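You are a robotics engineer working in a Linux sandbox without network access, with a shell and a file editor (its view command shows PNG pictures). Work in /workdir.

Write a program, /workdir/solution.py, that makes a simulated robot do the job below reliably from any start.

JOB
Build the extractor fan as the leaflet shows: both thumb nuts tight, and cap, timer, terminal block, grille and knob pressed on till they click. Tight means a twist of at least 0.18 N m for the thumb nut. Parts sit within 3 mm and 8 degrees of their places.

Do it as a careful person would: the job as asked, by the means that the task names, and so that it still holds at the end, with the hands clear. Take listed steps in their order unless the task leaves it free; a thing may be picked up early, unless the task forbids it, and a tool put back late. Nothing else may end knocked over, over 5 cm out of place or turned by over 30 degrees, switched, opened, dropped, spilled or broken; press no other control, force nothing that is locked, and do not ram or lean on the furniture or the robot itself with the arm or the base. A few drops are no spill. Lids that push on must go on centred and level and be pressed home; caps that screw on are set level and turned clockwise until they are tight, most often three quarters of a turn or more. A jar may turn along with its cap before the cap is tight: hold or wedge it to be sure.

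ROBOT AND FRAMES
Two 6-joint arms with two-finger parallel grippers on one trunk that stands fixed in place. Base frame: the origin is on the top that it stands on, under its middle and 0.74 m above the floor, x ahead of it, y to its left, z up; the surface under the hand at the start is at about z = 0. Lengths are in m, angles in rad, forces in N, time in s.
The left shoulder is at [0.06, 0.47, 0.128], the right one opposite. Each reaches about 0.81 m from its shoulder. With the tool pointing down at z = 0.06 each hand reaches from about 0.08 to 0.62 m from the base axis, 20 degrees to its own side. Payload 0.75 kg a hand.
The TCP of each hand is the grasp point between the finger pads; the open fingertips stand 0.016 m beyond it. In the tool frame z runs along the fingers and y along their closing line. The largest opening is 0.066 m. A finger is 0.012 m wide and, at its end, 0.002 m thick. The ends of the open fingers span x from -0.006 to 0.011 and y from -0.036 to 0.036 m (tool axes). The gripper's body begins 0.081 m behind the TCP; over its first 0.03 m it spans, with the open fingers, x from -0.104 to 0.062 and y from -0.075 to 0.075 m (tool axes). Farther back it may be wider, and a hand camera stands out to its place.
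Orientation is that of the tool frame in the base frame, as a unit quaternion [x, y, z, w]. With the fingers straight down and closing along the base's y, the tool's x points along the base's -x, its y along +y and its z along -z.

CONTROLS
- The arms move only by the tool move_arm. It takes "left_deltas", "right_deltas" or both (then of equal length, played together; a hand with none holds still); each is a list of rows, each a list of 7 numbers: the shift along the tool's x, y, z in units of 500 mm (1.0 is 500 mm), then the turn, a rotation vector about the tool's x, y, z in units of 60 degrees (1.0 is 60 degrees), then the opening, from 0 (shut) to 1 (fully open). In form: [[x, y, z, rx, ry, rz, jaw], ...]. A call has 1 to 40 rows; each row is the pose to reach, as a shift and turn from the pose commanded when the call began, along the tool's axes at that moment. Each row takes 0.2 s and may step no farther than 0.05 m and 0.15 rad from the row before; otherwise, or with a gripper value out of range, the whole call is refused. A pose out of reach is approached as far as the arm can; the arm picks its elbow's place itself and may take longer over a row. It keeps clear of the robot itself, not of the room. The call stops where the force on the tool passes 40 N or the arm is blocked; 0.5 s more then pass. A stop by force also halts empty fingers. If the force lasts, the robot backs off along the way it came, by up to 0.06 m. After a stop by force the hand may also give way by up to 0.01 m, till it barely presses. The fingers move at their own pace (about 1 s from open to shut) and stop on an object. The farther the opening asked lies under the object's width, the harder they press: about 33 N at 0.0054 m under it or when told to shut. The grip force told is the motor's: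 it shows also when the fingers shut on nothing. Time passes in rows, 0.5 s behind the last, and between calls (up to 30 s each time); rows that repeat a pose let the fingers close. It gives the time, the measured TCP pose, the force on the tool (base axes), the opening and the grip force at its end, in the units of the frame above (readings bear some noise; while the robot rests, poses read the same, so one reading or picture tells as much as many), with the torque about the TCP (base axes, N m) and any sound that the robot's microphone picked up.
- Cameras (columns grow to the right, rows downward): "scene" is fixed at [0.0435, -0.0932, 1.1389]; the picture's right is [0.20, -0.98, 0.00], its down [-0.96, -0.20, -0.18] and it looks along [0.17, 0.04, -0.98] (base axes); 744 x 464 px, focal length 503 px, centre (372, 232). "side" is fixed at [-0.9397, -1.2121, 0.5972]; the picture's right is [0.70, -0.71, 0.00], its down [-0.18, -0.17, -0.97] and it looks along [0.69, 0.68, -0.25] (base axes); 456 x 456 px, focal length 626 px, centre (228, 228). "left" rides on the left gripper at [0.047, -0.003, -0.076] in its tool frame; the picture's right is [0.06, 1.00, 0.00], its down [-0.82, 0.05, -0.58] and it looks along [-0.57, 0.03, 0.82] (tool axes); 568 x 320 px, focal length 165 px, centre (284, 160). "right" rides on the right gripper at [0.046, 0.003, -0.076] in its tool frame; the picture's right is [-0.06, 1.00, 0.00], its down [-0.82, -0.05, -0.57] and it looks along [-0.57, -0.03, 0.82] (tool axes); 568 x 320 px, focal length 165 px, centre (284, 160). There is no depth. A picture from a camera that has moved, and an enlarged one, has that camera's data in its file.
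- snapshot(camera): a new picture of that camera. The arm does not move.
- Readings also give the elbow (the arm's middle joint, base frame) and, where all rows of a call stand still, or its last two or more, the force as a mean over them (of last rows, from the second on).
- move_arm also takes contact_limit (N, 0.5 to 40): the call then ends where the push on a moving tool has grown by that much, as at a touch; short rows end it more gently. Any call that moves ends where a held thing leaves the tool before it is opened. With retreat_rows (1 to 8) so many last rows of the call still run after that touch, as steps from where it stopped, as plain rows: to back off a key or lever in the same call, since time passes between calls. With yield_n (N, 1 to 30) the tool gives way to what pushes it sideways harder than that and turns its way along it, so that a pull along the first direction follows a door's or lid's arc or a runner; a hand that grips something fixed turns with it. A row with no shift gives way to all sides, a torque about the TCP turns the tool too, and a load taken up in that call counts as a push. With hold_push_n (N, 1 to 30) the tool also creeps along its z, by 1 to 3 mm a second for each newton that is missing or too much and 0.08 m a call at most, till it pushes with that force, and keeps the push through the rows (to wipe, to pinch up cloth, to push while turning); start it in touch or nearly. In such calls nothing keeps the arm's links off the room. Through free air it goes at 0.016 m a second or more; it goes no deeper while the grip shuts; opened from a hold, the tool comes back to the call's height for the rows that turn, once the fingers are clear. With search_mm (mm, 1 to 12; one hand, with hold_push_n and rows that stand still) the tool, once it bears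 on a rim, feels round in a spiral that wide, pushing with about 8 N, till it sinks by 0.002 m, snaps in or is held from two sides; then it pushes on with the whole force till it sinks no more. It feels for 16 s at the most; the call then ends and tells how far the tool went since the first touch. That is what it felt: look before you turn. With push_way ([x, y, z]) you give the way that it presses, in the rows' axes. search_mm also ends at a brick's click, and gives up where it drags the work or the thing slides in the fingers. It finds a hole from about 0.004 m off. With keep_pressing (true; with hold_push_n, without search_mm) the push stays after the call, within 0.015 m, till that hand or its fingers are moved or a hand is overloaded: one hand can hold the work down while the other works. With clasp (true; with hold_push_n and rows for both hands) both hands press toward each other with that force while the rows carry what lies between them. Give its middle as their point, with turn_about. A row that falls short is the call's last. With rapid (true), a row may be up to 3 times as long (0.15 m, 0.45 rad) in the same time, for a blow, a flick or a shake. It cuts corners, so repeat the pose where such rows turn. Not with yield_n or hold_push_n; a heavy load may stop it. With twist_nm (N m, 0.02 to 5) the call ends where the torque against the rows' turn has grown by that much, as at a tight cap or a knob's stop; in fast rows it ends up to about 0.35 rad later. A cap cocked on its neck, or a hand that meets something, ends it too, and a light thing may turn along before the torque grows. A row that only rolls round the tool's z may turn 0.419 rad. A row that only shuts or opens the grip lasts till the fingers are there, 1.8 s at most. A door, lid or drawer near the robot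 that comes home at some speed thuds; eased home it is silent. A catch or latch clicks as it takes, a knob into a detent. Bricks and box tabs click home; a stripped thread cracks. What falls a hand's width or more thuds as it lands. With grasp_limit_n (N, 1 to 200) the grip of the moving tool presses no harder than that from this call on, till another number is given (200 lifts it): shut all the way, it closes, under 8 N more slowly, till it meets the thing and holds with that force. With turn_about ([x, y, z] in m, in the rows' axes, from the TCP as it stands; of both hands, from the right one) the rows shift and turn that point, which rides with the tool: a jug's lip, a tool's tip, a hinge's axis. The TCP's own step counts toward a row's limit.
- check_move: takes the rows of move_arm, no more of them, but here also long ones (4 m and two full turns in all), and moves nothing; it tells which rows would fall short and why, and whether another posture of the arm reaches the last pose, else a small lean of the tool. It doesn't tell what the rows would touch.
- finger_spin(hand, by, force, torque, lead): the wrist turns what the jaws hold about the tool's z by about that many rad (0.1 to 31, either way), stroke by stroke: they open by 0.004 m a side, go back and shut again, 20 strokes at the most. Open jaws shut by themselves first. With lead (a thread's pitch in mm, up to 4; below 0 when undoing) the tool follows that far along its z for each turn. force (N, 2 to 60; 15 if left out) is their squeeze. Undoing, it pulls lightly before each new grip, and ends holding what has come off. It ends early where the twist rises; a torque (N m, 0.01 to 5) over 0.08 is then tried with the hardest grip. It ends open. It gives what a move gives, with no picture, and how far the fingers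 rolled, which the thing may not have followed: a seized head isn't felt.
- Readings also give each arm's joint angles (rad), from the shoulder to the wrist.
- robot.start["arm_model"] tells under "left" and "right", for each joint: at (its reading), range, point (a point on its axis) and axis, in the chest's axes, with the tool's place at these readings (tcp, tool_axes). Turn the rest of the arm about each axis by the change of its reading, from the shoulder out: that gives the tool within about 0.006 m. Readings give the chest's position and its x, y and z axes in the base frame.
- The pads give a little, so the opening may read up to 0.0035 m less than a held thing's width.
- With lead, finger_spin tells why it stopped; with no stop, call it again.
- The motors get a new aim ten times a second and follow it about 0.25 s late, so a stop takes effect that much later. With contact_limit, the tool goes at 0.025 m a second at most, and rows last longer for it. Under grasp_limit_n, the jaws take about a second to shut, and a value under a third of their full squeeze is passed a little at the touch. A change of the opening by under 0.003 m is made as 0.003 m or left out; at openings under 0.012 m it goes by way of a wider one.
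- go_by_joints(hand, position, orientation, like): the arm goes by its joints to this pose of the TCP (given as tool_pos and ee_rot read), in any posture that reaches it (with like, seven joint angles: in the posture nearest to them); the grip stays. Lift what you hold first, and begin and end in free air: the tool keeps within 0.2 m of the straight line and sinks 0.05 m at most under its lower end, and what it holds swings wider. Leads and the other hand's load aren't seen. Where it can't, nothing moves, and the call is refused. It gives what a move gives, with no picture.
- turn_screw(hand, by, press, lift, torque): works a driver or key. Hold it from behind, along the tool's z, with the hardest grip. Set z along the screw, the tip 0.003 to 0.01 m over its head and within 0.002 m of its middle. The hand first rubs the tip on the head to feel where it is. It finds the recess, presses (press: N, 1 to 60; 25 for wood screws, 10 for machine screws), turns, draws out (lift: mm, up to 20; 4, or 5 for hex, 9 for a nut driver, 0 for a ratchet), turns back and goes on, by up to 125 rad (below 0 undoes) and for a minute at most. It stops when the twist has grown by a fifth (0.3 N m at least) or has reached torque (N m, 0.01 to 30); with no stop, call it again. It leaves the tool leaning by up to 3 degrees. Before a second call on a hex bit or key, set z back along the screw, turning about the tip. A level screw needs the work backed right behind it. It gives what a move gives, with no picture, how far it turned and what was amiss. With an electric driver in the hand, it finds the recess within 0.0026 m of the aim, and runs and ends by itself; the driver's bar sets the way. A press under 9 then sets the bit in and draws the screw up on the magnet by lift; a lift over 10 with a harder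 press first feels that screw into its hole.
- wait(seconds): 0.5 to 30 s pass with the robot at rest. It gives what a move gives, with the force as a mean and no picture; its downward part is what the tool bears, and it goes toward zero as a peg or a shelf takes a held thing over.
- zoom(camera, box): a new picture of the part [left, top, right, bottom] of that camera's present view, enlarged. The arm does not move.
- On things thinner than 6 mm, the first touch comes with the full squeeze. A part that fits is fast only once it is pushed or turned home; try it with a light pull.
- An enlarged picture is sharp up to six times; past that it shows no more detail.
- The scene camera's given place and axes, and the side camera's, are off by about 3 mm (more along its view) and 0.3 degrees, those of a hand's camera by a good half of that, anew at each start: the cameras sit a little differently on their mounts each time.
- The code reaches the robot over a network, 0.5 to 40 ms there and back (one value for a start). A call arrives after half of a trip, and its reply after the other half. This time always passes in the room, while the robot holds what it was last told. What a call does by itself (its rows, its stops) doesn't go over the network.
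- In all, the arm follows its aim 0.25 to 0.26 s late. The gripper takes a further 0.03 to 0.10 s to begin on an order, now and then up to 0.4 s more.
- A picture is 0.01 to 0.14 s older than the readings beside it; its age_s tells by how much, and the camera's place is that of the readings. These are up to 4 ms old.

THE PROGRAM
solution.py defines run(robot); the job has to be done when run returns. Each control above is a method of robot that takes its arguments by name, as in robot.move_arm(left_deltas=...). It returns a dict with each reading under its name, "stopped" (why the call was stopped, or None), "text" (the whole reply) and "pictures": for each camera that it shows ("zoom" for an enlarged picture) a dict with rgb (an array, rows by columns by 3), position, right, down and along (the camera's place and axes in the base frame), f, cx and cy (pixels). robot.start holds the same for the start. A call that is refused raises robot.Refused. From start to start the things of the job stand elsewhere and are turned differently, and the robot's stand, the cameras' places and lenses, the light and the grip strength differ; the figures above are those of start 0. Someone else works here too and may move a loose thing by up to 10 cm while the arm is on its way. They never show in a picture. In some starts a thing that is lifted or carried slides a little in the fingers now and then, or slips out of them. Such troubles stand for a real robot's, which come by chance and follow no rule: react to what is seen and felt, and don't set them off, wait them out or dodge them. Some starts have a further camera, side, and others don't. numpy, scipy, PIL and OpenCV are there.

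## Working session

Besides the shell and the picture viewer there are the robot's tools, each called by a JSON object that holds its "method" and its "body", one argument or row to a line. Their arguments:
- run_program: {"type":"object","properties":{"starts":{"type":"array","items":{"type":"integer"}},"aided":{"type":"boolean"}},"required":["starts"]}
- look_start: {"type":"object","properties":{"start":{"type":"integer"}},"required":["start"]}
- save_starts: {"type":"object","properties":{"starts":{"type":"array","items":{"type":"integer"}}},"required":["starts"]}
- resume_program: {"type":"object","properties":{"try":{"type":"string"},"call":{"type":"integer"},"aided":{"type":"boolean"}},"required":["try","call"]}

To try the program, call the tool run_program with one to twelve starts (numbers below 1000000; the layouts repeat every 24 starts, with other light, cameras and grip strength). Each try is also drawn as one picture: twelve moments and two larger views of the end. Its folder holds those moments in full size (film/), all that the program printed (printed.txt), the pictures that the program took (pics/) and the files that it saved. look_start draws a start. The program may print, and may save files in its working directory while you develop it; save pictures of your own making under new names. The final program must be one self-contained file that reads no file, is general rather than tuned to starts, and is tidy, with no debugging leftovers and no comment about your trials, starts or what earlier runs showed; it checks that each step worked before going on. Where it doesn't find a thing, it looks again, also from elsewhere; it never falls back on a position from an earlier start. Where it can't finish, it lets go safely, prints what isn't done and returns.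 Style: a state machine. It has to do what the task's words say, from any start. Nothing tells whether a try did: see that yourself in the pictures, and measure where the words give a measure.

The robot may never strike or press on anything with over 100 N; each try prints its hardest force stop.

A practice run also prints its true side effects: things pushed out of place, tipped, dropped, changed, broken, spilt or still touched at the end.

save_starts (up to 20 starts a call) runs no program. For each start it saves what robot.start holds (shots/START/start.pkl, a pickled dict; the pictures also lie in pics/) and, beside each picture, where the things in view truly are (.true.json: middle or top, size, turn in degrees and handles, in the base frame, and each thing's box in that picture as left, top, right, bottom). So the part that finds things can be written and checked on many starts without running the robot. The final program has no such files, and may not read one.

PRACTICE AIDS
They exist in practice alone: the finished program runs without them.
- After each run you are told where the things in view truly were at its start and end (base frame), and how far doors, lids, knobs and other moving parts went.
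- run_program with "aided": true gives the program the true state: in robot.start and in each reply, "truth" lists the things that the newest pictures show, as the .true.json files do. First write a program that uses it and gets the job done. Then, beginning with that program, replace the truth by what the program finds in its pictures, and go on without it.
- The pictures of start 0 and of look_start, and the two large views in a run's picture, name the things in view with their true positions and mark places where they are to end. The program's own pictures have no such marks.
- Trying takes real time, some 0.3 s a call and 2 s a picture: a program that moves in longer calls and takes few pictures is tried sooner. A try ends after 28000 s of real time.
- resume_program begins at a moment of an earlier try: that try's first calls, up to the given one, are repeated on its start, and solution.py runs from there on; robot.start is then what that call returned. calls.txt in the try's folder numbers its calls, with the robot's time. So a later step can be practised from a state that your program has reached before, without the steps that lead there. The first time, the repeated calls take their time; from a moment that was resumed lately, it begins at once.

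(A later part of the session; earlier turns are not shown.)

{"method": "run_program", "body": {
  "starts": [90,91,96,97,98,99,100,101,102,103,104,105],
  "aided": true
}}

```text
start 90: the program ran to its end; ended at 1554 s after 965 calls; force stops 0; side effects: none; picture: runs/044_start90/film.png
truly, at the start (base frame, m): fan back plate middle [0.288, 0.105, 0.04], turned -90.0 degrees; fan motor middle [0.42, 0.28, 0.03], turned -90.0 degrees; impeller middle [0.388, 0.417, 0.014], turned -84.0 degrees; capacitor middle [0.249, 0.325, 0.023], turned 75.0 degrees; fan hood middle [0.392, -0.178, 0.047], turned -89.0 degrees; filter pad middle [0.251, -0.245, 0.013], turned -89.0 degrees; spinner cap middle [0.365, 0.33, 0.011], turned -90.0 degrees; timer module middle [0.329, 0.279, 0.017], turned -62.0 degrees; terminal block middle [0.198, 0.291, 0.008], turned -82.0 degrees; thumb nut middle [0.275, -0.094, 0.012], turned 125.0 degrees; thumb nut middle [0.154, -0.174, 0.008], turned -4.0 degrees; round grille middle [0.279, 0.421, 0.022], turned -90.0 degrees; timer knob middle [0.329, 0.335, 0.011], turned -170.0 degrees; purple face cloth middle [0.347, -0.433, 0.018], its own corners [[0.353, -0.424, 0.003], [0.462, -0.379, 0.003], [0.301, -0.505, 0.003], [0.203, -0.389, 0.004]], 34% lying open; bathroom cleaner spray middle [0.437, -0.722, 0.25], turned -8.0 degrees; green parts tray middle [0.345, 0.355, 0.006], turned -90.0 degrees
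truly, at the end (base frame, m): fan back plate middle [0.276, 0.104, 0.04], turned 180.0 degrees; fan motor middle [0.3, 0.104, 0.031], turned -124.0 degrees; impeller middle [0.299, 0.104, 0.039], turned -130.0 degrees; capacitor middle [0.21, 0.107, 0.024], turned 54.0 degrees; fan hood middle [0.275, 0.104, 0.047], turned 179.0 degrees; filter pad middle [0.3, 0.103, 0.075], turned -32.0 degrees; spinner cap middle [0.3, 0.104, 0.055], turned -132.0 degrees; timer module middle [0.209, 0.062, 0.022], turned 0.0 degrees; terminal block middle [0.21, 0.138, 0.019], turned 180.0 degrees; thumb nut middle [0.357, 0.042, 0.074], turned 66.0 degrees; thumb nut middle [0.194, 0.167, 0.074], turned -100.0 degrees; round grille middle [0.299, 0.103, 0.085], turned -132.0 degrees; timer knob middle [0.223, 0.068, 0.089], turned 156.0 degrees; purple face cloth middle [0.347, -0.433, 0.018], its own corners [[0.353, -0.424, 0.003], [0.462, -0.379, 0.003], [0.301, -0.505, 0.003], [0.203, -0.389, 0.004]], 34% lying open; green parts tray middle [0.345, 0.355, 0.006], turned -90.0 degrees; bathroom cleaner spray middle [0.437, -0.722, 0.25], turned -8.0 degrees
 left: []

start 91: the program ran to its end; ended at 1639 s after 1014 calls; force stops 0; side effects: none; picture: runs/044_start91/film.png
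truly, at the start (base frame, m): fan back plate middle [0.359, 0.073, 0.04], turned -9.0 degrees; fan motor middle [0.42, 0.28, 0.03], turned -90.0 degrees; impeller middle [0.403, 0.413, 0.014], turned -90.0 degrees; capacitor middle [0.258, 0.325, 0.023], turned 132.0 degrees; fan hood middle [0.4, -0.175, 0.047], turned -90.0 degrees; filter pad middle [0.258, -0.24, 0.013], turned -90.0 degrees; spinner cap middle [0.454, 0.329, 0.011], turned -133.0 degrees; timer module middle [0.354, 0.262, 0.017], turned -47.0 degrees; terminal block middle [0.179, 0.32, 0.008], turned 3.0 degrees; thumb nut middle [0.171, -0.071, 0.008], turned -25.0 degrees; thumb nut middle [0.186, -0.147, 0.008], turned 126.0 degrees; round grille middle [0.279, 0.421, 0.022], turned -90.0 degrees; timer knob middle [0.326, 0.345, 0.011], turned 13.0 degrees; purple face cloth middle [0.347, -0.433, 0.018], its own corners [[0.353, -0.424, 0.003], [0.462, -0.379, 0.003], [0.301, -0.505, 0.003], [0.203, -0.389, 0.004]], 34% lying open; bathroom cleaner spray middle [0.437, -0.722, 0.25], turned -8.0 degrees; green parts tray middle [0.345, 0.355, 0.006], turned -90.0 degrees
truly, at the end (base frame, m): fan back plate middle [0.284, 0.1, 0.04], turned 180.0 degrees; fan motor middle [0.307, 0.1, 0.031], turned -125.0 degrees; impeller middle [0.308, 0.1, 0.039], turned -131.0 degrees; capacitor middle [0.218, 0.103, 0.024], turned 93.0 degrees; fan hood middle [0.284, 0.099, 0.047], turned 179.0 degrees; filter pad middle [0.308, 0.099, 0.075], turned -30.0 degrees; timer module middle [0.217, 0.057, 0.021], turned 180.0 degrees; terminal block middle [0.218, 0.133, 0.019], turned 180.0 degrees; thumb nut middle [0.202, 0.162, 0.074], turned -124.0 degrees; thumb nut middle [0.365, 0.037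, 0.074], turned 114.0 degrees; round grille middle [0.308, 0.099, 0.085], turned -139.0 degrees; timer knob middle [0.231, 0.064, 0.089], turned -27.0 degrees; purple face cloth middle [0.347, -0.433, 0.018], its own corners [[0.353, -0.424, 0.003], [0.462, -0.379, 0.003], [0.301, -0.505, 0.003], [0.203, -0.389, 0.004]], 34% lying open; green parts tray middle [0.345, 0.355, 0.006], turned -90.0 degrees; bathroom cleaner spray middle [0.437, -0.722, 0.25], turned -8.0 degrees; sanitiser spray middle [0.308, -0.731, 0.25], turned -5.0 degrees
cap: the cap is not where it was
 left: []

start 96: the program ran to its end; ended at 1644 s after 1004 calls; force stops 0; side effects: none; picture: runs/044_start96/film.png
truly, at the start (base frame, m): fan back plate middle [0.322, 0.075, 0.04], turned 5.0 degrees; fan motor middle [0.426, 0.293, 0.03], turned 31.0 degrees; impeller middle [0.403, 0.413, 0.014], turned -90.0 degrees; capacitor middle [0.168, 0.257, 0.019], turned 132.0 degrees; fan hood middle [0.396, -0.184, 0.047], turned -95.0 degrees; filter pad middle [0.249, -0.237, 0.013], turned -95.0 degrees; spinner cap middle [0.33, 0.251, 0.011], turned 60.0 degrees; timer module middle [0.315, 0.317, 0.017], turned -70.0 degrees; terminal block middle [0.258, 0.25, 0.012], turned -20.0 degrees; thumb nut middle [0.15, -0.171, 0.008], turned 99.0 degrees; thumb nut middle [0.224, -0.176, 0.012], turned -31.0 degrees; round grille middle [0.279, 0.421, 0.022], turned -90.0 degrees; timer knob middle [0.196, 0.423, 0.007], turned 125.0 degrees; purple face cloth middle [0.347, -0.433, 0.018], its own corners [[0.353, -0.424, 0.003], [0.462, -0.379, 0.003], [0.301, -0.505, 0.003], [0.203, -0.389, 0.004]], 34% lying open; bathroom cleaner spray middle [0.437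, -0.722, 0.25], turned -8.0 degrees; sanitiser spray middle [0.308, -0.731, 0.25], turned -5.0 degrees
truly, at the end (base frame, m): fan back plate middle [0.271, 0.101, 0.04], turned -180.0 degrees; fan motor middle [0.295, 0.101, 0.031], turned 6.0 degrees; impeller middle [0.294, 0.101, 0.039], turned -149.0 degrees; capacitor middle [0.204, 0.102, 0.024], turned 119.0 degrees; fan hood middle [0.27, 0.1, 0.047], turned -180.0 degrees; filter pad middle [0.295, 0.1, 0.075], turned -34.0 degrees; spinner cap middle [0.295, 0.101, 0.055], turned 86.0 degrees; timer module middle [0.205, 0.057, 0.021], turned -180.0 degrees; terminal block middle [0.205, 0.133, 0.019], turned -180.0 degrees; thumb nut middle [0.188, 0.162, 0.074], turned -26.0 degrees; thumb nut middle [0.353, 0.039, 0.074], turned -42.0 degrees; round grille middle [0.294, 0.1, 0.085], turned -136.0 degrees; timer knob middle [0.218, 0.064, 0.089], turned 52.0 degrees; purple face cloth middle [0.347, -0.433, 0.018], its own corners [[0.353, -0.424, 0.003], [0.462, -0.379, 0.003], [0.301, -0.505, 0.003], [0.203, -0.389, 0.004]], 34% lying open; green parts tray middle [0.345, 0.355, 0.006], turned -90.0 degrees; bathroom cleaner spray middle [0.437, -0.722, 0.25], turned -8.0 degrees
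 left: []

start 97: the program ran to its end; ended at 1587 s after 951 calls; force stops 0; side effects: none; picture: runs/044_start97/film.png
truly, at the start (base frame, m): fan back plate middle [0.397, 0.138, 0.04], turned -167.0 degrees; fan motor middle [0.437, 0.349, 0.03], turned -90.0 degrees; impeller middle [0.419, 0.482, 0.014], turned -90.0 degrees; capacitor middle [0.186, 0.36, 0.019], turned -42.0 degrees; fan hood middle [0.407, -0.124, 0.047], turned -90.0 degrees; filter pad middle [0.264, -0.189, 0.013], turned -90.0 degrees; spinner cap middle [0.44, 0.4, 0.011], turned -9.0 degrees; timer module middle [0.357, 0.338, 0.02], turned -90.0 degrees; terminal block middle [0.202, 0.306, 0.008], turned -116.0 degrees; thumb nut middle [0.173, -0.148, 0.008], turned 17.0 degrees; thumb nut middle [0.232, -0.126, 0.012], turned 148.0 degrees; round grille middle [0.279, 0.498, 0.022], turned -42.0 degrees; timer knob middle [0.33, 0.416, 0.011], turned -14.0 degrees; bathroom cleaner spray middle [0.437, -0.672, 0.25], turned -8.0 degrees; purple face cloth middle [0.347, -0.383, 0.018], its own corners [[0.353, -0.374, 0.003], [0.462, -0.329, 0.003], [0.301, -0.455, 0.003], [0.203, -0.339, 0.004]], 34% lying open; sanitiser spray middle [0.308, -0.681, 0.25], turned -5.0 degrees
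truly, at the end (base frame, m): fan back plate middle [0.278, 0.114, 0.04], turned -180.0 degrees; fan motor middle [0.302, 0.115, 0.031], turned -131.0 degrees; impeller middle [0.302, 0.115, 0.039], turned -150.0 degrees; capacitor middle [0.212, 0.116, 0.024], turned -72.0 degrees; fan hood middle [0.278, 0.114, 0.047], turned -180.0 degrees; filter pad middle [0.301, 0.113, 0.075], turned -33.0 degrees; timer module middle [0.212, 0.071, 0.021], turned -180.0 degrees; terminal block middle [0.212, 0.147, 0.019], turned 180.0 degrees; thumb nut middle [0.196, 0.176, 0.074], turned -119.0 degrees; thumb nut middle [0.36, 0.053, 0.074], turned 102.0 degrees; round grille middle [0.302, 0.114, 0.085], turned -103.0 degrees; timer knob middle [0.226, 0.078, 0.089], turned -64.0 degrees; purple face cloth middle [0.347, -0.383, 0.018], its own corners [[0.353, -0.374, 0.003], [0.462, -0.329, 0.003], [0.301, -0.455, 0.003], [0.203, -0.339, 0.004]], 34% lying open; bathroom cleaner spray middle [0.437, -0.672, 0.25], turned -8.0 degrees; green parts tray middle [0.362, 0.423, 0.006], turned -90.0 degrees; sanitiser spray middle [0.308, -0.681, 0.25], turned -5.0 degrees
 left: []

start 98: the program ran to its end; ended at 1585 s after 970 calls; force stops 0; side effects: none; picture: runs/044_start98/film.png
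truly, at the start (base frame, m): fan back plate middle [0.325, 0.096, 0.04], turned -74.0 degrees; fan motor middle [0.42, 0.28, 0.03], turned -90.0 degrees; impeller middle [0.403, 0.413, 0.014], turned -90.0 degrees; capacitor middle [0.166, 0.307, 0.019], turned -161.0 degrees; fan hood middle [0.4, -0.175, 0.047], turned -90.0 degrees; filter pad middle [0.083, -0.176, 0.009], turned 136.0 degrees; spinner cap middle [0.29, 0.291, 0.011], turned -83.0 degrees; timer module middle [0.34, 0.27, 0.02], turned -90.0 degrees; terminal block middle [0.237, 0.332, 0.012], turned 170.0 degrees; thumb nut middle [0.157, -0.136, 0.008], turned -90.0 degrees; thumb nut middle [0.24, -0.167, 0.012], turned 8.0 degrees; round grille middle [0.28, 0.434, 0.022], turned -52.0 degrees; timer knob middle [0.198, 0.407, 0.007], turned 34.0 degrees; purple face cloth middle [0.347, -0.433, 0.018], its own corners [[0.353, -0.424, 0.003], [0.462, -0.379, 0.003], [0.301, -0.505, 0.003], [0.203, -0.389, 0.004]], 34% lying open; bathroom cleaner spray middle [0.437, -0.722, 0.25], turned -8.0 degrees; sanitiser spray middle [0.308, -0.731, 0.25], turned -5.0 degrees
truly, at the end (base frame, m): fan back plate middle [0.263, 0.103, 0.04], turned -178.0 degrees; fan motor middle [0.286, 0.104, 0.031], turned -113.0 degrees; impeller middle [0.286, 0.105, 0.039], turned -137.0 degrees; capacitor middle [0.197, 0.103, 0.024], turned -176.0 degrees; fan hood middle [0.262, 0.103, 0.047], turned -178.0 degrees; filter pad middle [0.286, 0.103, 0.075], turned 165.0 degrees; timer module middle [0.198, 0.058, 0.021], turned -178.0 degrees; thumb nut middle [0.179, 0.163, 0.074], turned 150.0 degrees; thumb nut middle [0.347, 0.044, 0.074], turned -6.0 degrees; round grille middle [0.286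, 0.104, 0.085], turned -96.0 degrees; timer knob middle [0.211, 0.065, 0.089], turned -29.0 degrees; purple face cloth middle [0.347, -0.433, 0.018], its own corners [[0.353, -0.424, 0.003], [0.462, -0.379, 0.003], [0.301, -0.505, 0.003], [0.203, -0.389, 0.004]], 34% lying open; green parts tray middle [0.345, 0.355, 0.006], turned -90.0 degrees; bathroom cleaner spray middle [0.437, -0.722, 0.25], turned -8.0 degrees; sanitiser spray middle [0.308, -0.731, 0.25], turned -5.0 degrees; blue parts tray middle [0.35, -0.175, 0.006], turned -90.0 degrees
truly, parts that move: brown carton right bottom flap turns from 90 (shut) to 0 (open) degrees: -0 at the start, -0 to -0 on the way, -0 at the end; brown carton back bottom flap turns from 90 (shut) to 0 (open) degrees: 0 at the start, 0 to 0 on the way, 0 at the end; brown carton back wall turns from 90 (shut) to 0 (open) degrees: 178 at the start, 178 to 178 on the way, 178 at the end; brown carton left bottom flap turns from 90 (shut) to 0 (open) degrees: 0 at the start, 0 to 0 on the way, 0 at the end; brown carton front bottom flap turns from 90 (shut) to 0 (open) degrees: 0 at the start, 0 to 0 on the way, 0 at the end
 left: []

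start 99: the program ran to its end; ended at 1518 s after 927 calls; force stops 0; side effects: none; picture: runs/044_start99/film.png
truly, at the start (base frame, m): fan back plate middle [0.264, 0.093, 0.04], turned -156.0 degrees; fan motor middle [0.414, 0.3, 0.03], turned -94.0 degrees; impeller middle [0.406, 0.434, 0.014], turned -94.0 degrees; capacitor middle [0.168, 0.351, 0.019], turned 52.0 degrees; fan hood middle [0.409, -0.171, 0.047], turned -90.0 degrees; filter pad middle [0.267, -0.236, 0.013], turned -90.0 degrees; spinner cap middle [0.363, 0.354, 0.011], turned -94.0 degrees; timer module middle [0.305, 0.303, 0.017], turned -68.0 degrees; terminal block middle [0.169, 0.284, 0.008], turned -37.0 degrees; thumb nut middle [0.179, -0.072, 0.008], turned -89.0 degrees; thumb nut middle [0.189, -0.149, 0.008], turned -49.0 degrees; round grille middle [0.283, 0.45, 0.022], turned -94.0 degrees; timer knob middle [0.313, 0.362, 0.011], turned -94.0 degrees; purple face cloth middle [0.347, -0.433, 0.018], its own corners [[0.353, -0.424, 0.003], [0.462, -0.379, 0.003], [0.301, -0.505, 0.003], [0.203, -0.389, 0.004]], 34% lying open; bathroom cleaner spray middle [0.437, -0.722, 0.25], turned -8.0 degrees; sanitiser spray middle [0.308, -0.731, 0.25], turned -5.0 degrees
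truly, at the end (base frame, m): fan back plate middle [0.274, 0.096, 0.04], turned 179.0 degrees; fan motor middle [0.298, 0.096, 0.031], turned -127.0 degrees; impeller middle [0.297, 0.096, 0.039], turned -158.0 degrees; capacitor middle [0.208, 0.099, 0.024], turned 8.0 degrees; fan hood middle [0.273, 0.096, 0.047], turned 179.0 degrees; filter pad middle [0.298, 0.095, 0.075], turned -41.0 degrees; spinner cap middle [0.298, 0.096, 0.055], turned -135.0 degrees; timer module middle [0.207, 0.054, 0.021], turned 180.0 degrees; terminal block middle [0.208, 0.13, 0.019], turned 179.0 degrees; thumb nut middle [0.193, 0.159, 0.074], turned 144.0 degrees; thumb nut middle [0.355, 0.033, 0.074], turned -85.0 degrees; round grille middle [0.297, 0.096, 0.085], turned -150.0 degrees; timer knob middle [0.221, 0.061, 0.089], turned -134.0 degrees; purple face cloth middle [0.347, -0.433, 0.018], its own corners [[0.353, -0.424, 0.003], [0.462, -0.379, 0.003], [0.301, -0.505, 0.003], [0.203, -0.389, 0.004]], 34% lying open; green parts tray middle [0.345, 0.38, 0.006], turned -94.0 degrees; bathroom cleaner spray middle [0.437, -0.722, 0.25], turned -8.0 degrees
 left: []

start 100: the program ran to its end; ended at 1601 s after 990 calls; force stops 0; side effects: none; picture: runs/044_start100/film.png
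truly, at the start (base frame, m): fan back plate middle [0.396, 0.079, 0.04], turned 171.0 degrees; fan motor middle [0.421, 0.3, 0.03], turned -89.0 degrees; impeller middle [0.401, 0.433, 0.014], turned -89.0 degrees; capacitor middle [0.176, 0.289, 0.019], turned 118.0 degrees; fan hood middle [0.4, -0.175, 0.047], turned -90.0 degrees; filter pad middle [0.258, -0.24, 0.013], turned -90.0 degrees; spinner cap middle [0.415, 0.359, 0.011], turned -12.0 degrees; timer module middle [0.355, 0.293, 0.017], turned -70.0 degrees; terminal block middle [0.276, 0.278, 0.012], turned -166.0 degrees; thumb nut middle [0.166, -0.197, 0.008], turned -135.0 degrees; thumb nut middle [0.152, -0.09, 0.008], turned 147.0 degrees; round grille middle [0.292, 0.426, 0.022], turned 12.0 degrees; timer knob middle [0.315, 0.353, 0.011], turned -89.0 degrees; purple face cloth middle [0.347, -0.433, 0.018], its own corners [[0.353, -0.424, 0.003], [0.462, -0.379, 0.003], [0.301, -0.505, 0.003], [0.203, -0.389, 0.004]], 34% lying open; bathroom cleaner spray middle [0.437, -0.722, 0.25], turned -8.0 degrees; sanitiser spray middle [0.308, -0.731, 0.25], turned -5.0 degrees
truly, at the end (base frame, m): fan back plate middle [0.28, 0.096, 0.04], turned -180.0 degrees; fan motor middle [0.304, 0.097, 0.031], turned -114.0 degrees; impeller middle [0.304, 0.097, 0.039], turned -144.0 degrees; capacitor middle [0.214, 0.098, 0.024], turned 108.0 degrees; fan hood middle [0.28, 0.097, 0.047], turned -180.0 degrees; filter pad middle [0.303, 0.096, 0.075], turned -41.0 degrees; spinner cap middle [0.304, 0.097, 0.055], turned -56.0 degrees; timer module middle [0.215, 0.053, 0.021], turned -180.0 degrees; terminal block middle [0.214, 0.129, 0.019], turned -180.0 degrees; thumb nut middle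 [0.363, 0.035, 0.074], turned 135.0 degrees; thumb nut middle [0.198, 0.158, 0.074], turned 54.0 degrees; round grille middle [0.304, 0.097, 0.085], turned -36.0 degrees; timer knob middle [0.228, 0.06, 0.089], turned -130.0 degrees; purple face cloth middle [0.347, -0.433, 0.018], its own corners [[0.353, -0.424, 0.003], [0.462, -0.379, 0.003], [0.301, -0.505, 0.003], [0.203, -0.389, 0.004]], 34% lying open; green parts tray middle [0.344, 0.374, 0.006], turned -89.0 degrees; bathroom cleaner spray middle [0.437, -0.722, 0.25], turned -8.0 degrees
 left: []

start 101: the program ran to its end; ended at 1466 s after 888 calls; force stops 0; side effects: none; picture: runs/044_start101/film.png
truly, at the start (base frame, m): fan back plate middle [0.29, 0.1, 0.04], turned -26.0 degrees; fan motor middle [0.439, 0.29, 0.03], turned -87.0 degrees; impeller middle [0.416, 0.423, 0.014], turned -87.0 degrees; capacitor middle [0.285, 0.274, 0.023], turned -87.0 degrees; fan hood middle [0.4, -0.175, 0.047], turned -90.0 degrees; filter pad middle [0.258, -0.24, 0.013], turned -90.0 degrees; spinner cap middle [0.382, 0.338, 0.011], turned -87.0 degrees; timer module middle [0.36, 0.277, 0.02], turned -87.0 degrees; terminal block middle [0.196, 0.296, 0.008], turned 95.0 degrees; thumb nut middle [0.24, -0.149, 0.012], turned 41.0 degrees; thumb nut middle [0.16, -0.101, 0.008], turned 24.0 degrees; round grille middle [0.292, 0.425, 0.022], turned -87.0 degrees; timer knob middle [0.313, 0.332, 0.011], turned -116.0 degrees; purple face cloth middle [0.347, -0.433, 0.018], its own corners [[0.353, -0.424, 0.003], [0.462, -0.379, 0.003], [0.301, -0.505, 0.003], [0.203, -0.389, 0.004]], 34% lying open; bathroom cleaner spray middle [0.437, -0.722, 0.25], turned -8.0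 degrees; sanitiser spray middle [0.308, -0.731, 0.25], turned -5.0 degrees
truly, at the end (base frame, m): fan back plate middle [0.28, 0.103, 0.04], turned -180.0 degrees; fan motor middle [0.304, 0.104, 0.031], turned -114.0 degrees; impeller middle [0.304, 0.104, 0.039], turned -133.0 degrees; capacitor middle [0.214, 0.105, 0.024], turned -107.0 degrees; fan hood middle [0.279, 0.103, 0.047], turned -180.0 degrees; filter pad middle [0.304, 0.103, 0.075], turned -34.0 degrees; spinner cap middle [0.304, 0.104, 0.055], turned -117.0 degrees; timer module middle [0.214, 0.06, 0.021], turned -179.0 degrees; terminal block middle [0.214, 0.136, 0.019], turned -180.0 degrees; thumb nut middle [0.362, 0.042, 0.074], turned -26.0 degrees; thumb nut middle [0.198, 0.165, 0.074], turned -70.0 degrees; round grille middle [0.303, 0.103, 0.085], turned -135.0 degrees; timer knob middle [0.227, 0.066, 0.089], turned -157.0 degrees; purple face cloth middle [0.347, -0.433, 0.018], its own corners [[0.353, -0.424, 0.003], [0.462, -0.379, 0.003], [0.301, -0.505, 0.003], [0.203, -0.389, 0.004]], 34% lying open; green parts tray middle [0.361, 0.362, 0.006], turned -87.0 degrees; bathroom cleaner spray middle [0.437, -0.722, 0.25], turned -8.0 degrees
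 left: []

start 102: the program ran to its end; ended at 1568 s after 927 calls; force stops 0; side effects: none; picture: runs/044_start102/film.png
truly, at the start (base frame, m): fan back plate middle [0.357, 0.142, 0.04], turned 19.0 degrees; fan motor middle [0.42, 0.33, 0.03], turned -90.0 degrees; impeller middle [0.418, 0.48, 0.014], turned -125.0 degrees; capacitor middle [0.265, 0.32, 0.023], turned -90.0 degrees; fan hood middle [0.408, -0.116, 0.047], turned -87.0 degrees; filter pad middle [0.27, -0.19, 0.013], turned -87.0 degrees; spinner cap middle [0.364, 0.353, 0.011], turned 0.0 degrees; timer module middle [0.313, 0.334, 0.017], turned -18.0 degrees; terminal block middle [0.169, 0.376, 0.008], turned 24.0 degrees; thumb nut middle [0.187, -0.153, 0.008], turned -41.0 degrees; thumb nut middle [0.165, -0.038, 0.008], turned -161.0 degrees; round grille middle [0.279, 0.471, 0.022], turned -90.0 degrees; timer knob middle [0.315, 0.385, 0.011], turned -90.0 degrees; bathroom cleaner spray middle [0.437, -0.672, 0.25], turned -8.0 degrees; purple face cloth middle [0.347, -0.383, 0.018], its own corners [[0.353, -0.374, 0.003], [0.462, -0.329, 0.003], [0.301, -0.455, 0.003], [0.203, -0.339, 0.004]], 34% lying open; sanitiser spray middle [0.308, -0.681, 0.25], turned -5.0 degrees
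truly, at the end (base frame, m): fan back plate middle [0.27, 0.116, 0.04], turned -179.0 degrees; fan motor middle [0.294, 0.117, 0.031], turned -122.0 degrees; impeller middle [0.293, 0.117, 0.039], turned 177.0 degrees; capacitor middle [0.204, 0.118, 0.024], turned -129.0 degrees; fan hood middle [0.27, 0.116, 0.047], turned -179.0 degrees; filter pad middle [0.294, 0.115, 0.075], turned -67.0 degrees; spinner cap middle [0.294, 0.117, 0.055], turned -50.0 degrees; timer module middle [0.205, 0.072, 0.021], turned -179.0 degrees; terminal block middle [0.204, 0.148, 0.019], turned -179.0 degrees; thumb nut middle [0.187, 0.177, 0.074], turned -110.0 degrees; thumb nut middle [0.353, 0.055, 0.074], turned 49.0 degrees; round grille middle [0.294, 0.116, 0.085], turned -149.0 degrees; timer knob middle [0.218, 0.079, 0.089], turned -152.0 degrees; purple face cloth middle [0.347, -0.383, 0.018], its own corners [[0.353, -0.374, 0.003], [0.462, -0.329, 0.003], [0.301, -0.455, 0.003], [0.203, -0.339, 0.004]], 34% lying open; sanitiser spray middle [0.308, -0.681, 0.25], turned -5.0 degrees; bathroom cleaner spray middle [0.437, -0.672, 0.25], turned -8.0 degrees
filter pad: the filter pad is not where it was
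 left: []

start 103: the program ran to its end; ended at 1601 s after 977 calls; force stops 0; side effects: none; picture: runs/044_start103/film.png
truly, at the start (base frame, m): fan back plate middle [0.316, 0.084, 0.04], turned 19.0 degrees; fan motor middle [0.42, 0.288, 0.03], turned -96.0 degrees; impeller middle [0.418, 0.423, 0.014], turned -96.0 degrees; capacitor middle [0.177, 0.279, 0.019], turned -172.0 degrees; fan hood middle [0.4, -0.175, 0.047], turned -90.0 degrees; filter pad middle [0.258, -0.248, 0.013], turned -27.0 degrees; spinner cap middle [0.371, 0.344, 0.011], turned -96.0 degrees; timer module middle [0.336, 0.301, 0.017], turned -26.0 degrees; terminal block middle [0.268, 0.278, 0.012], turned 11.0 degrees; thumb nut middle [0.156, -0.122, 0.008], turned 166.0 degrees; thumb nut middle [0.169, -0.068, 0.008], turned 145.0 degrees; round grille middle [0.296, 0.445, 0.022], turned -96.0 degrees; timer knob middle [0.304, 0.369, 0.011], turned 168.0 degrees; purple face cloth middle [0.347, -0.433, 0.018], its own corners [[0.353, -0.424, 0.003], [0.462, -0.379, 0.003], [0.301, -0.505, 0.003], [0.203, -0.389, 0.004]], 34% lying open; bathroom cleaner spray middle [0.437, -0.722, 0.25], turned -8.0 degrees; green parts tray middle [0.354, 0.371, 0.006], turned -96.0 degrees
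truly, at the end (base frame, m): fan back plate middle [0.276, 0.096, 0.04], turned -180.0 degrees; fan motor middle [0.299, 0.096, 0.031], turned -125.0 degrees; impeller middle [0.299, 0.096, 0.039], turned -156.0 degrees; capacitor middle [0.21, 0.098, 0.024], turned 121.0 degrees; fan hood middle [0.275, 0.095, 0.047], turned -180.0 degrees; filter pad middle [0.299, 0.095, 0.075], turned 45.0 degrees; timer module middle [0.21, 0.053, 0.021], turned -180.0 degrees; terminal block middle [0.209, 0.129, 0.019], turned -179.0 degrees; thumb nut middle [0.358, 0.034, 0.074], turned 74.0 degrees; thumb nut middle [0.193, 0.158, 0.074], turned 41.0 degrees; round grille middle [0.299, 0.095, 0.085], turned -158.0 degrees; timer knob middle [0.223, 0.059, 0.089], turned 123.0 degrees; purple face cloth middle [0.347, -0.433, 0.018], its own corners [[0.353, -0.424, 0.003], [0.462, -0.379, 0.003], [0.301, -0.505, 0.003], [0.203, -0.389, 0.004]], 34% lying open; green parts tray middle [0.354, 0.372, 0.006], turned -96.0 degrees; bathroom cleaner spray middle [0.437, -0.722, 0.25], turned -8.0 degrees; sanitiser spray middle [0.308, -0.731, 0.25], turned -5.0 degrees
capacitor: it is not where it was seen
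 left: []

start 104: the program ran to its end; ended at 1633 s after 968 calls; force stops 0; side effects: none; picture: runs/044_start104/film.png
truly, at the start (base frame, m): fan back plate middle [0.384, 0.124, 0.04], turned 0.0 degrees; fan motor middle [0.425, 0.335, 0.03], turned -89.0 degrees; impeller middle [0.406, 0.467, 0.014], turned -89.0 degrees; capacitor middle [0.18, 0.315, 0.019], turned -164.0 degrees; fan hood middle [0.409, -0.132, 0.047], turned -90.0 degrees; filter pad middle [0.267, -0.197, 0.013], turned -90.0 degrees; spinner cap middle [0.369, 0.384, 0.011], turned -89.0 degrees; timer module middle [0.345, 0.323, 0.02], turned -89.0 degrees; terminal block middle [0.244, 0.378, 0.012], turned 24.0 degrees; thumb nut middle [0.184, -0.084, 0.008], turned -37.0 degrees; thumb nut middle [0.253, -0.061, 0.012], turned -141.0 degrees; round grille middle [0.282, 0.473, 0.022], turned -89.0 degrees; timer knob middle [0.319, 0.388, 0.011], turned -89.0 degrees; bathroom cleaner spray middle [0.437, -0.672, 0.25], turned -8.0 degrees; purple face cloth middle [0.347, -0.383, 0.018], its own corners [[0.353, -0.374, 0.003], [0.462, -0.329, 0.003], [0.301, -0.455, 0.003], [0.203, -0.339, 0.004]], 34% lying open; sanitiser spray middle [0.308, -0.681, 0.25], turned -5.0 degrees
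truly, at the end (base frame, m): fan back plate middle [0.275, 0.102, 0.04], turned -178.0 degrees; fan motor middle [0.298, 0.103, 0.031], turned -128.0 degrees; impeller middle [0.299, 0.103, 0.039], turned -147.0 degrees; capacitor middle [0.208, 0.103, 0.024], turned 170.0 degrees; fan hood middle [0.275, 0.102, 0.047], turned -179.0 degrees; filter pad middle [0.299, 0.102, 0.075], turned -46.0 degrees; spinner cap middle [0.298, 0.103, 0.055], turned -126.0 degrees; timer module middle [0.21, 0.057, 0.021], turned -178.0 degrees; terminal block middle [0.208, 0.133, 0.019], turned -179.0 degrees; thumb nut middle [0.191, 0.162, 0.074], turned -161.0 degrees; thumb nut middle [0.358, 0.042, 0.074], turned -172.0 degrees; round grille middle [0.299, 0.102, 0.085], turned -147.0 degrees; timer knob middle [0.224, 0.064, 0.089], turned -146.0 degrees; purple face cloth middle [0.347, -0.383, 0.018], its own corners [[0.353, -0.374, 0.003], [0.462, -0.329, 0.003], [0.301, -0.455, 0.003], [0.203, -0.339, 0.004]], 34% lying open; bathroom cleaner spray middle [0.437, -0.672, 0.25], turned -8.0 degrees; sanitiser spray middle [0.308, -0.681, 0.25], turned -5.0 degrees
 left: []

start 105: the program ran to its end; ended at 2106 s after 1207 calls; force stops 0; side effects: none; picture: runs/044_start105/film.png
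truly, at the start (base frame, m): fan back plate middle [0.383, 0.076, 0.04], turned 10.0 degrees; fan motor middle [0.42, 0.28, 0.03], turned -90.0 degrees; impeller middle [0.403, 0.413, 0.014], turned -90.0 degrees; capacitor middle [0.174, 0.319, 0.019], turned 111.0 degrees; fan hood middle [0.401, -0.186, 0.047], turned -95.0 degrees; filter pad middle [0.254, -0.238, 0.013], turned -95.0 degrees; spinner cap middle [0.435, 0.332, 0.011], turned 126.0 degrees; timer module middle [0.325, 0.322, 0.017], turned -62.0 degrees; terminal block middle [0.279, 0.329, 0.012], turned 56.0 degrees; thumb nut middle [0.269, -0.089, 0.012], turned -95.0 degrees; thumb nut middle [0.191, -0.164, 0.008], turned 121.0 degrees; round grille middle [0.279, 0.421, 0.022], turned -90.0 degrees; timer knob middle [0.195, 0.402, 0.007], turned -105.0 degrees; purple face cloth middle [0.347, -0.433, 0.018], its own corners [[0.353, -0.424, 0.003], [0.462, -0.379, 0.003], [0.301, -0.505, 0.003], [0.203, -0.389, 0.004]], 34% lying open; bathroom cleaner spray middle [0.437, -0.722, 0.25], turned -8.0 degrees; sanitiser spray middle [0.308, -0.731, 0.25], turned -5.0 degrees
truly, at the end (base frame, m): fan back plate middle [0.315, 0.207, 0.05], turned -142.0 degrees; fan motor middle [0.334, 0.222, 0.042], turned -85.0 degrees; impeller middle [0.334, 0.221, 0.05], turned -94.0 degrees; capacitor middle [0.262, 0.17, 0.031], turned 146.0 degrees; fan hood middle [0.315, 0.206, 0.058], turned -142.0 degrees; filter pad middle [0.334, 0.218, 0.087], turned 24.0 degrees; spinner cap middle [0.334, 0.22, 0.067], turned 122.0 degrees; timer module middle [0.29, 0.134, 0.025], turned -142.0 degrees; terminal block middle [0.243, 0.194, 0.028], turned -142.0 degrees; thumb nut middle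 [0.213, 0.203, 0.084], turned 163.0 degrees; thumb nut middle [0.418, 0.205, 0.085], turned 151.0 degrees; round grille middle [0.279, 0.421, 0.022], turned -90.0 degrees; timer knob middle [0.195, 0.402, 0.007], turned -105.0 degrees; purple face cloth middle [0.347, -0.433, 0.018], its own corners [[0.353, -0.424, 0.003], [0.462, -0.379, 0.003], [0.301, -0.505, 0.003], [0.203, -0.389, 0.004]], 34% lying open; green parts tray middle [0.345, 0.355, 0.006], turned -90.0 degrees; sanitiser spray middle [0.308, -0.731, 0.25], turned -5.0 degrees
capacitor: it is not where it was seen
capacitor: a pose is out of reach
filter pad: the hood is not where it was
filter pad: it is not where it was seen
filter pad: it is not in sight
filter pad: it is not in sight
filter pad: it is not in sight
filter pad: it is not in sight
filter pad: it is not in sight
filter pad: it is not in sight
filter pad: it is not where it was seen
filter pad: it is not in sight
filter pad: it is not where it was seen
filter pad: it is not where it was seen
filter pad: stopped in row 5 (left hand): the held thing left the tool; the commanded pose is now the measured one
Not done: filter pad, knob, grille
 left: ['filter pad', 'knob', 'grille']
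```

```bash
cd /workdir; ls; wc -l src/*.py; cat runs/044_start105/printed.txt | head -60
```

```text
dev
mk.sh
pics
runs
shots
solution.py
src
start0
   83 src/a_math.py
  343 src/b_vision.py
   99 src/c_shapes.py
  345 src/d_arm.py
  228 src/e_parts.py
  378 src/f_bench.py
  458 src/g_job.py
 1934 total
capacitor: it is not where it was seen
capacitor: a pose is out of reach
filter pad: the hood is not where it was
filter pad: it is not where it was seen
filter pad: it is not in sight
filter pad: it is not in sight
filter pad: it is not in sight
filter pad: it is not in sight
filter pad: it is not in sight
filter pad: it is not in sight
filter pad: it is not where it was seen
filter pad: it is not in sight
filter pad: it is not where it was seen
filter pad: it is not where it was seen
filter pad: stopped in row 5 (left hand): the held thing left the tool; the commanded pose is now the measured one
Not done: filter pad, knob, grille
 left: ['filter pad', 'knob', 'grille']
```

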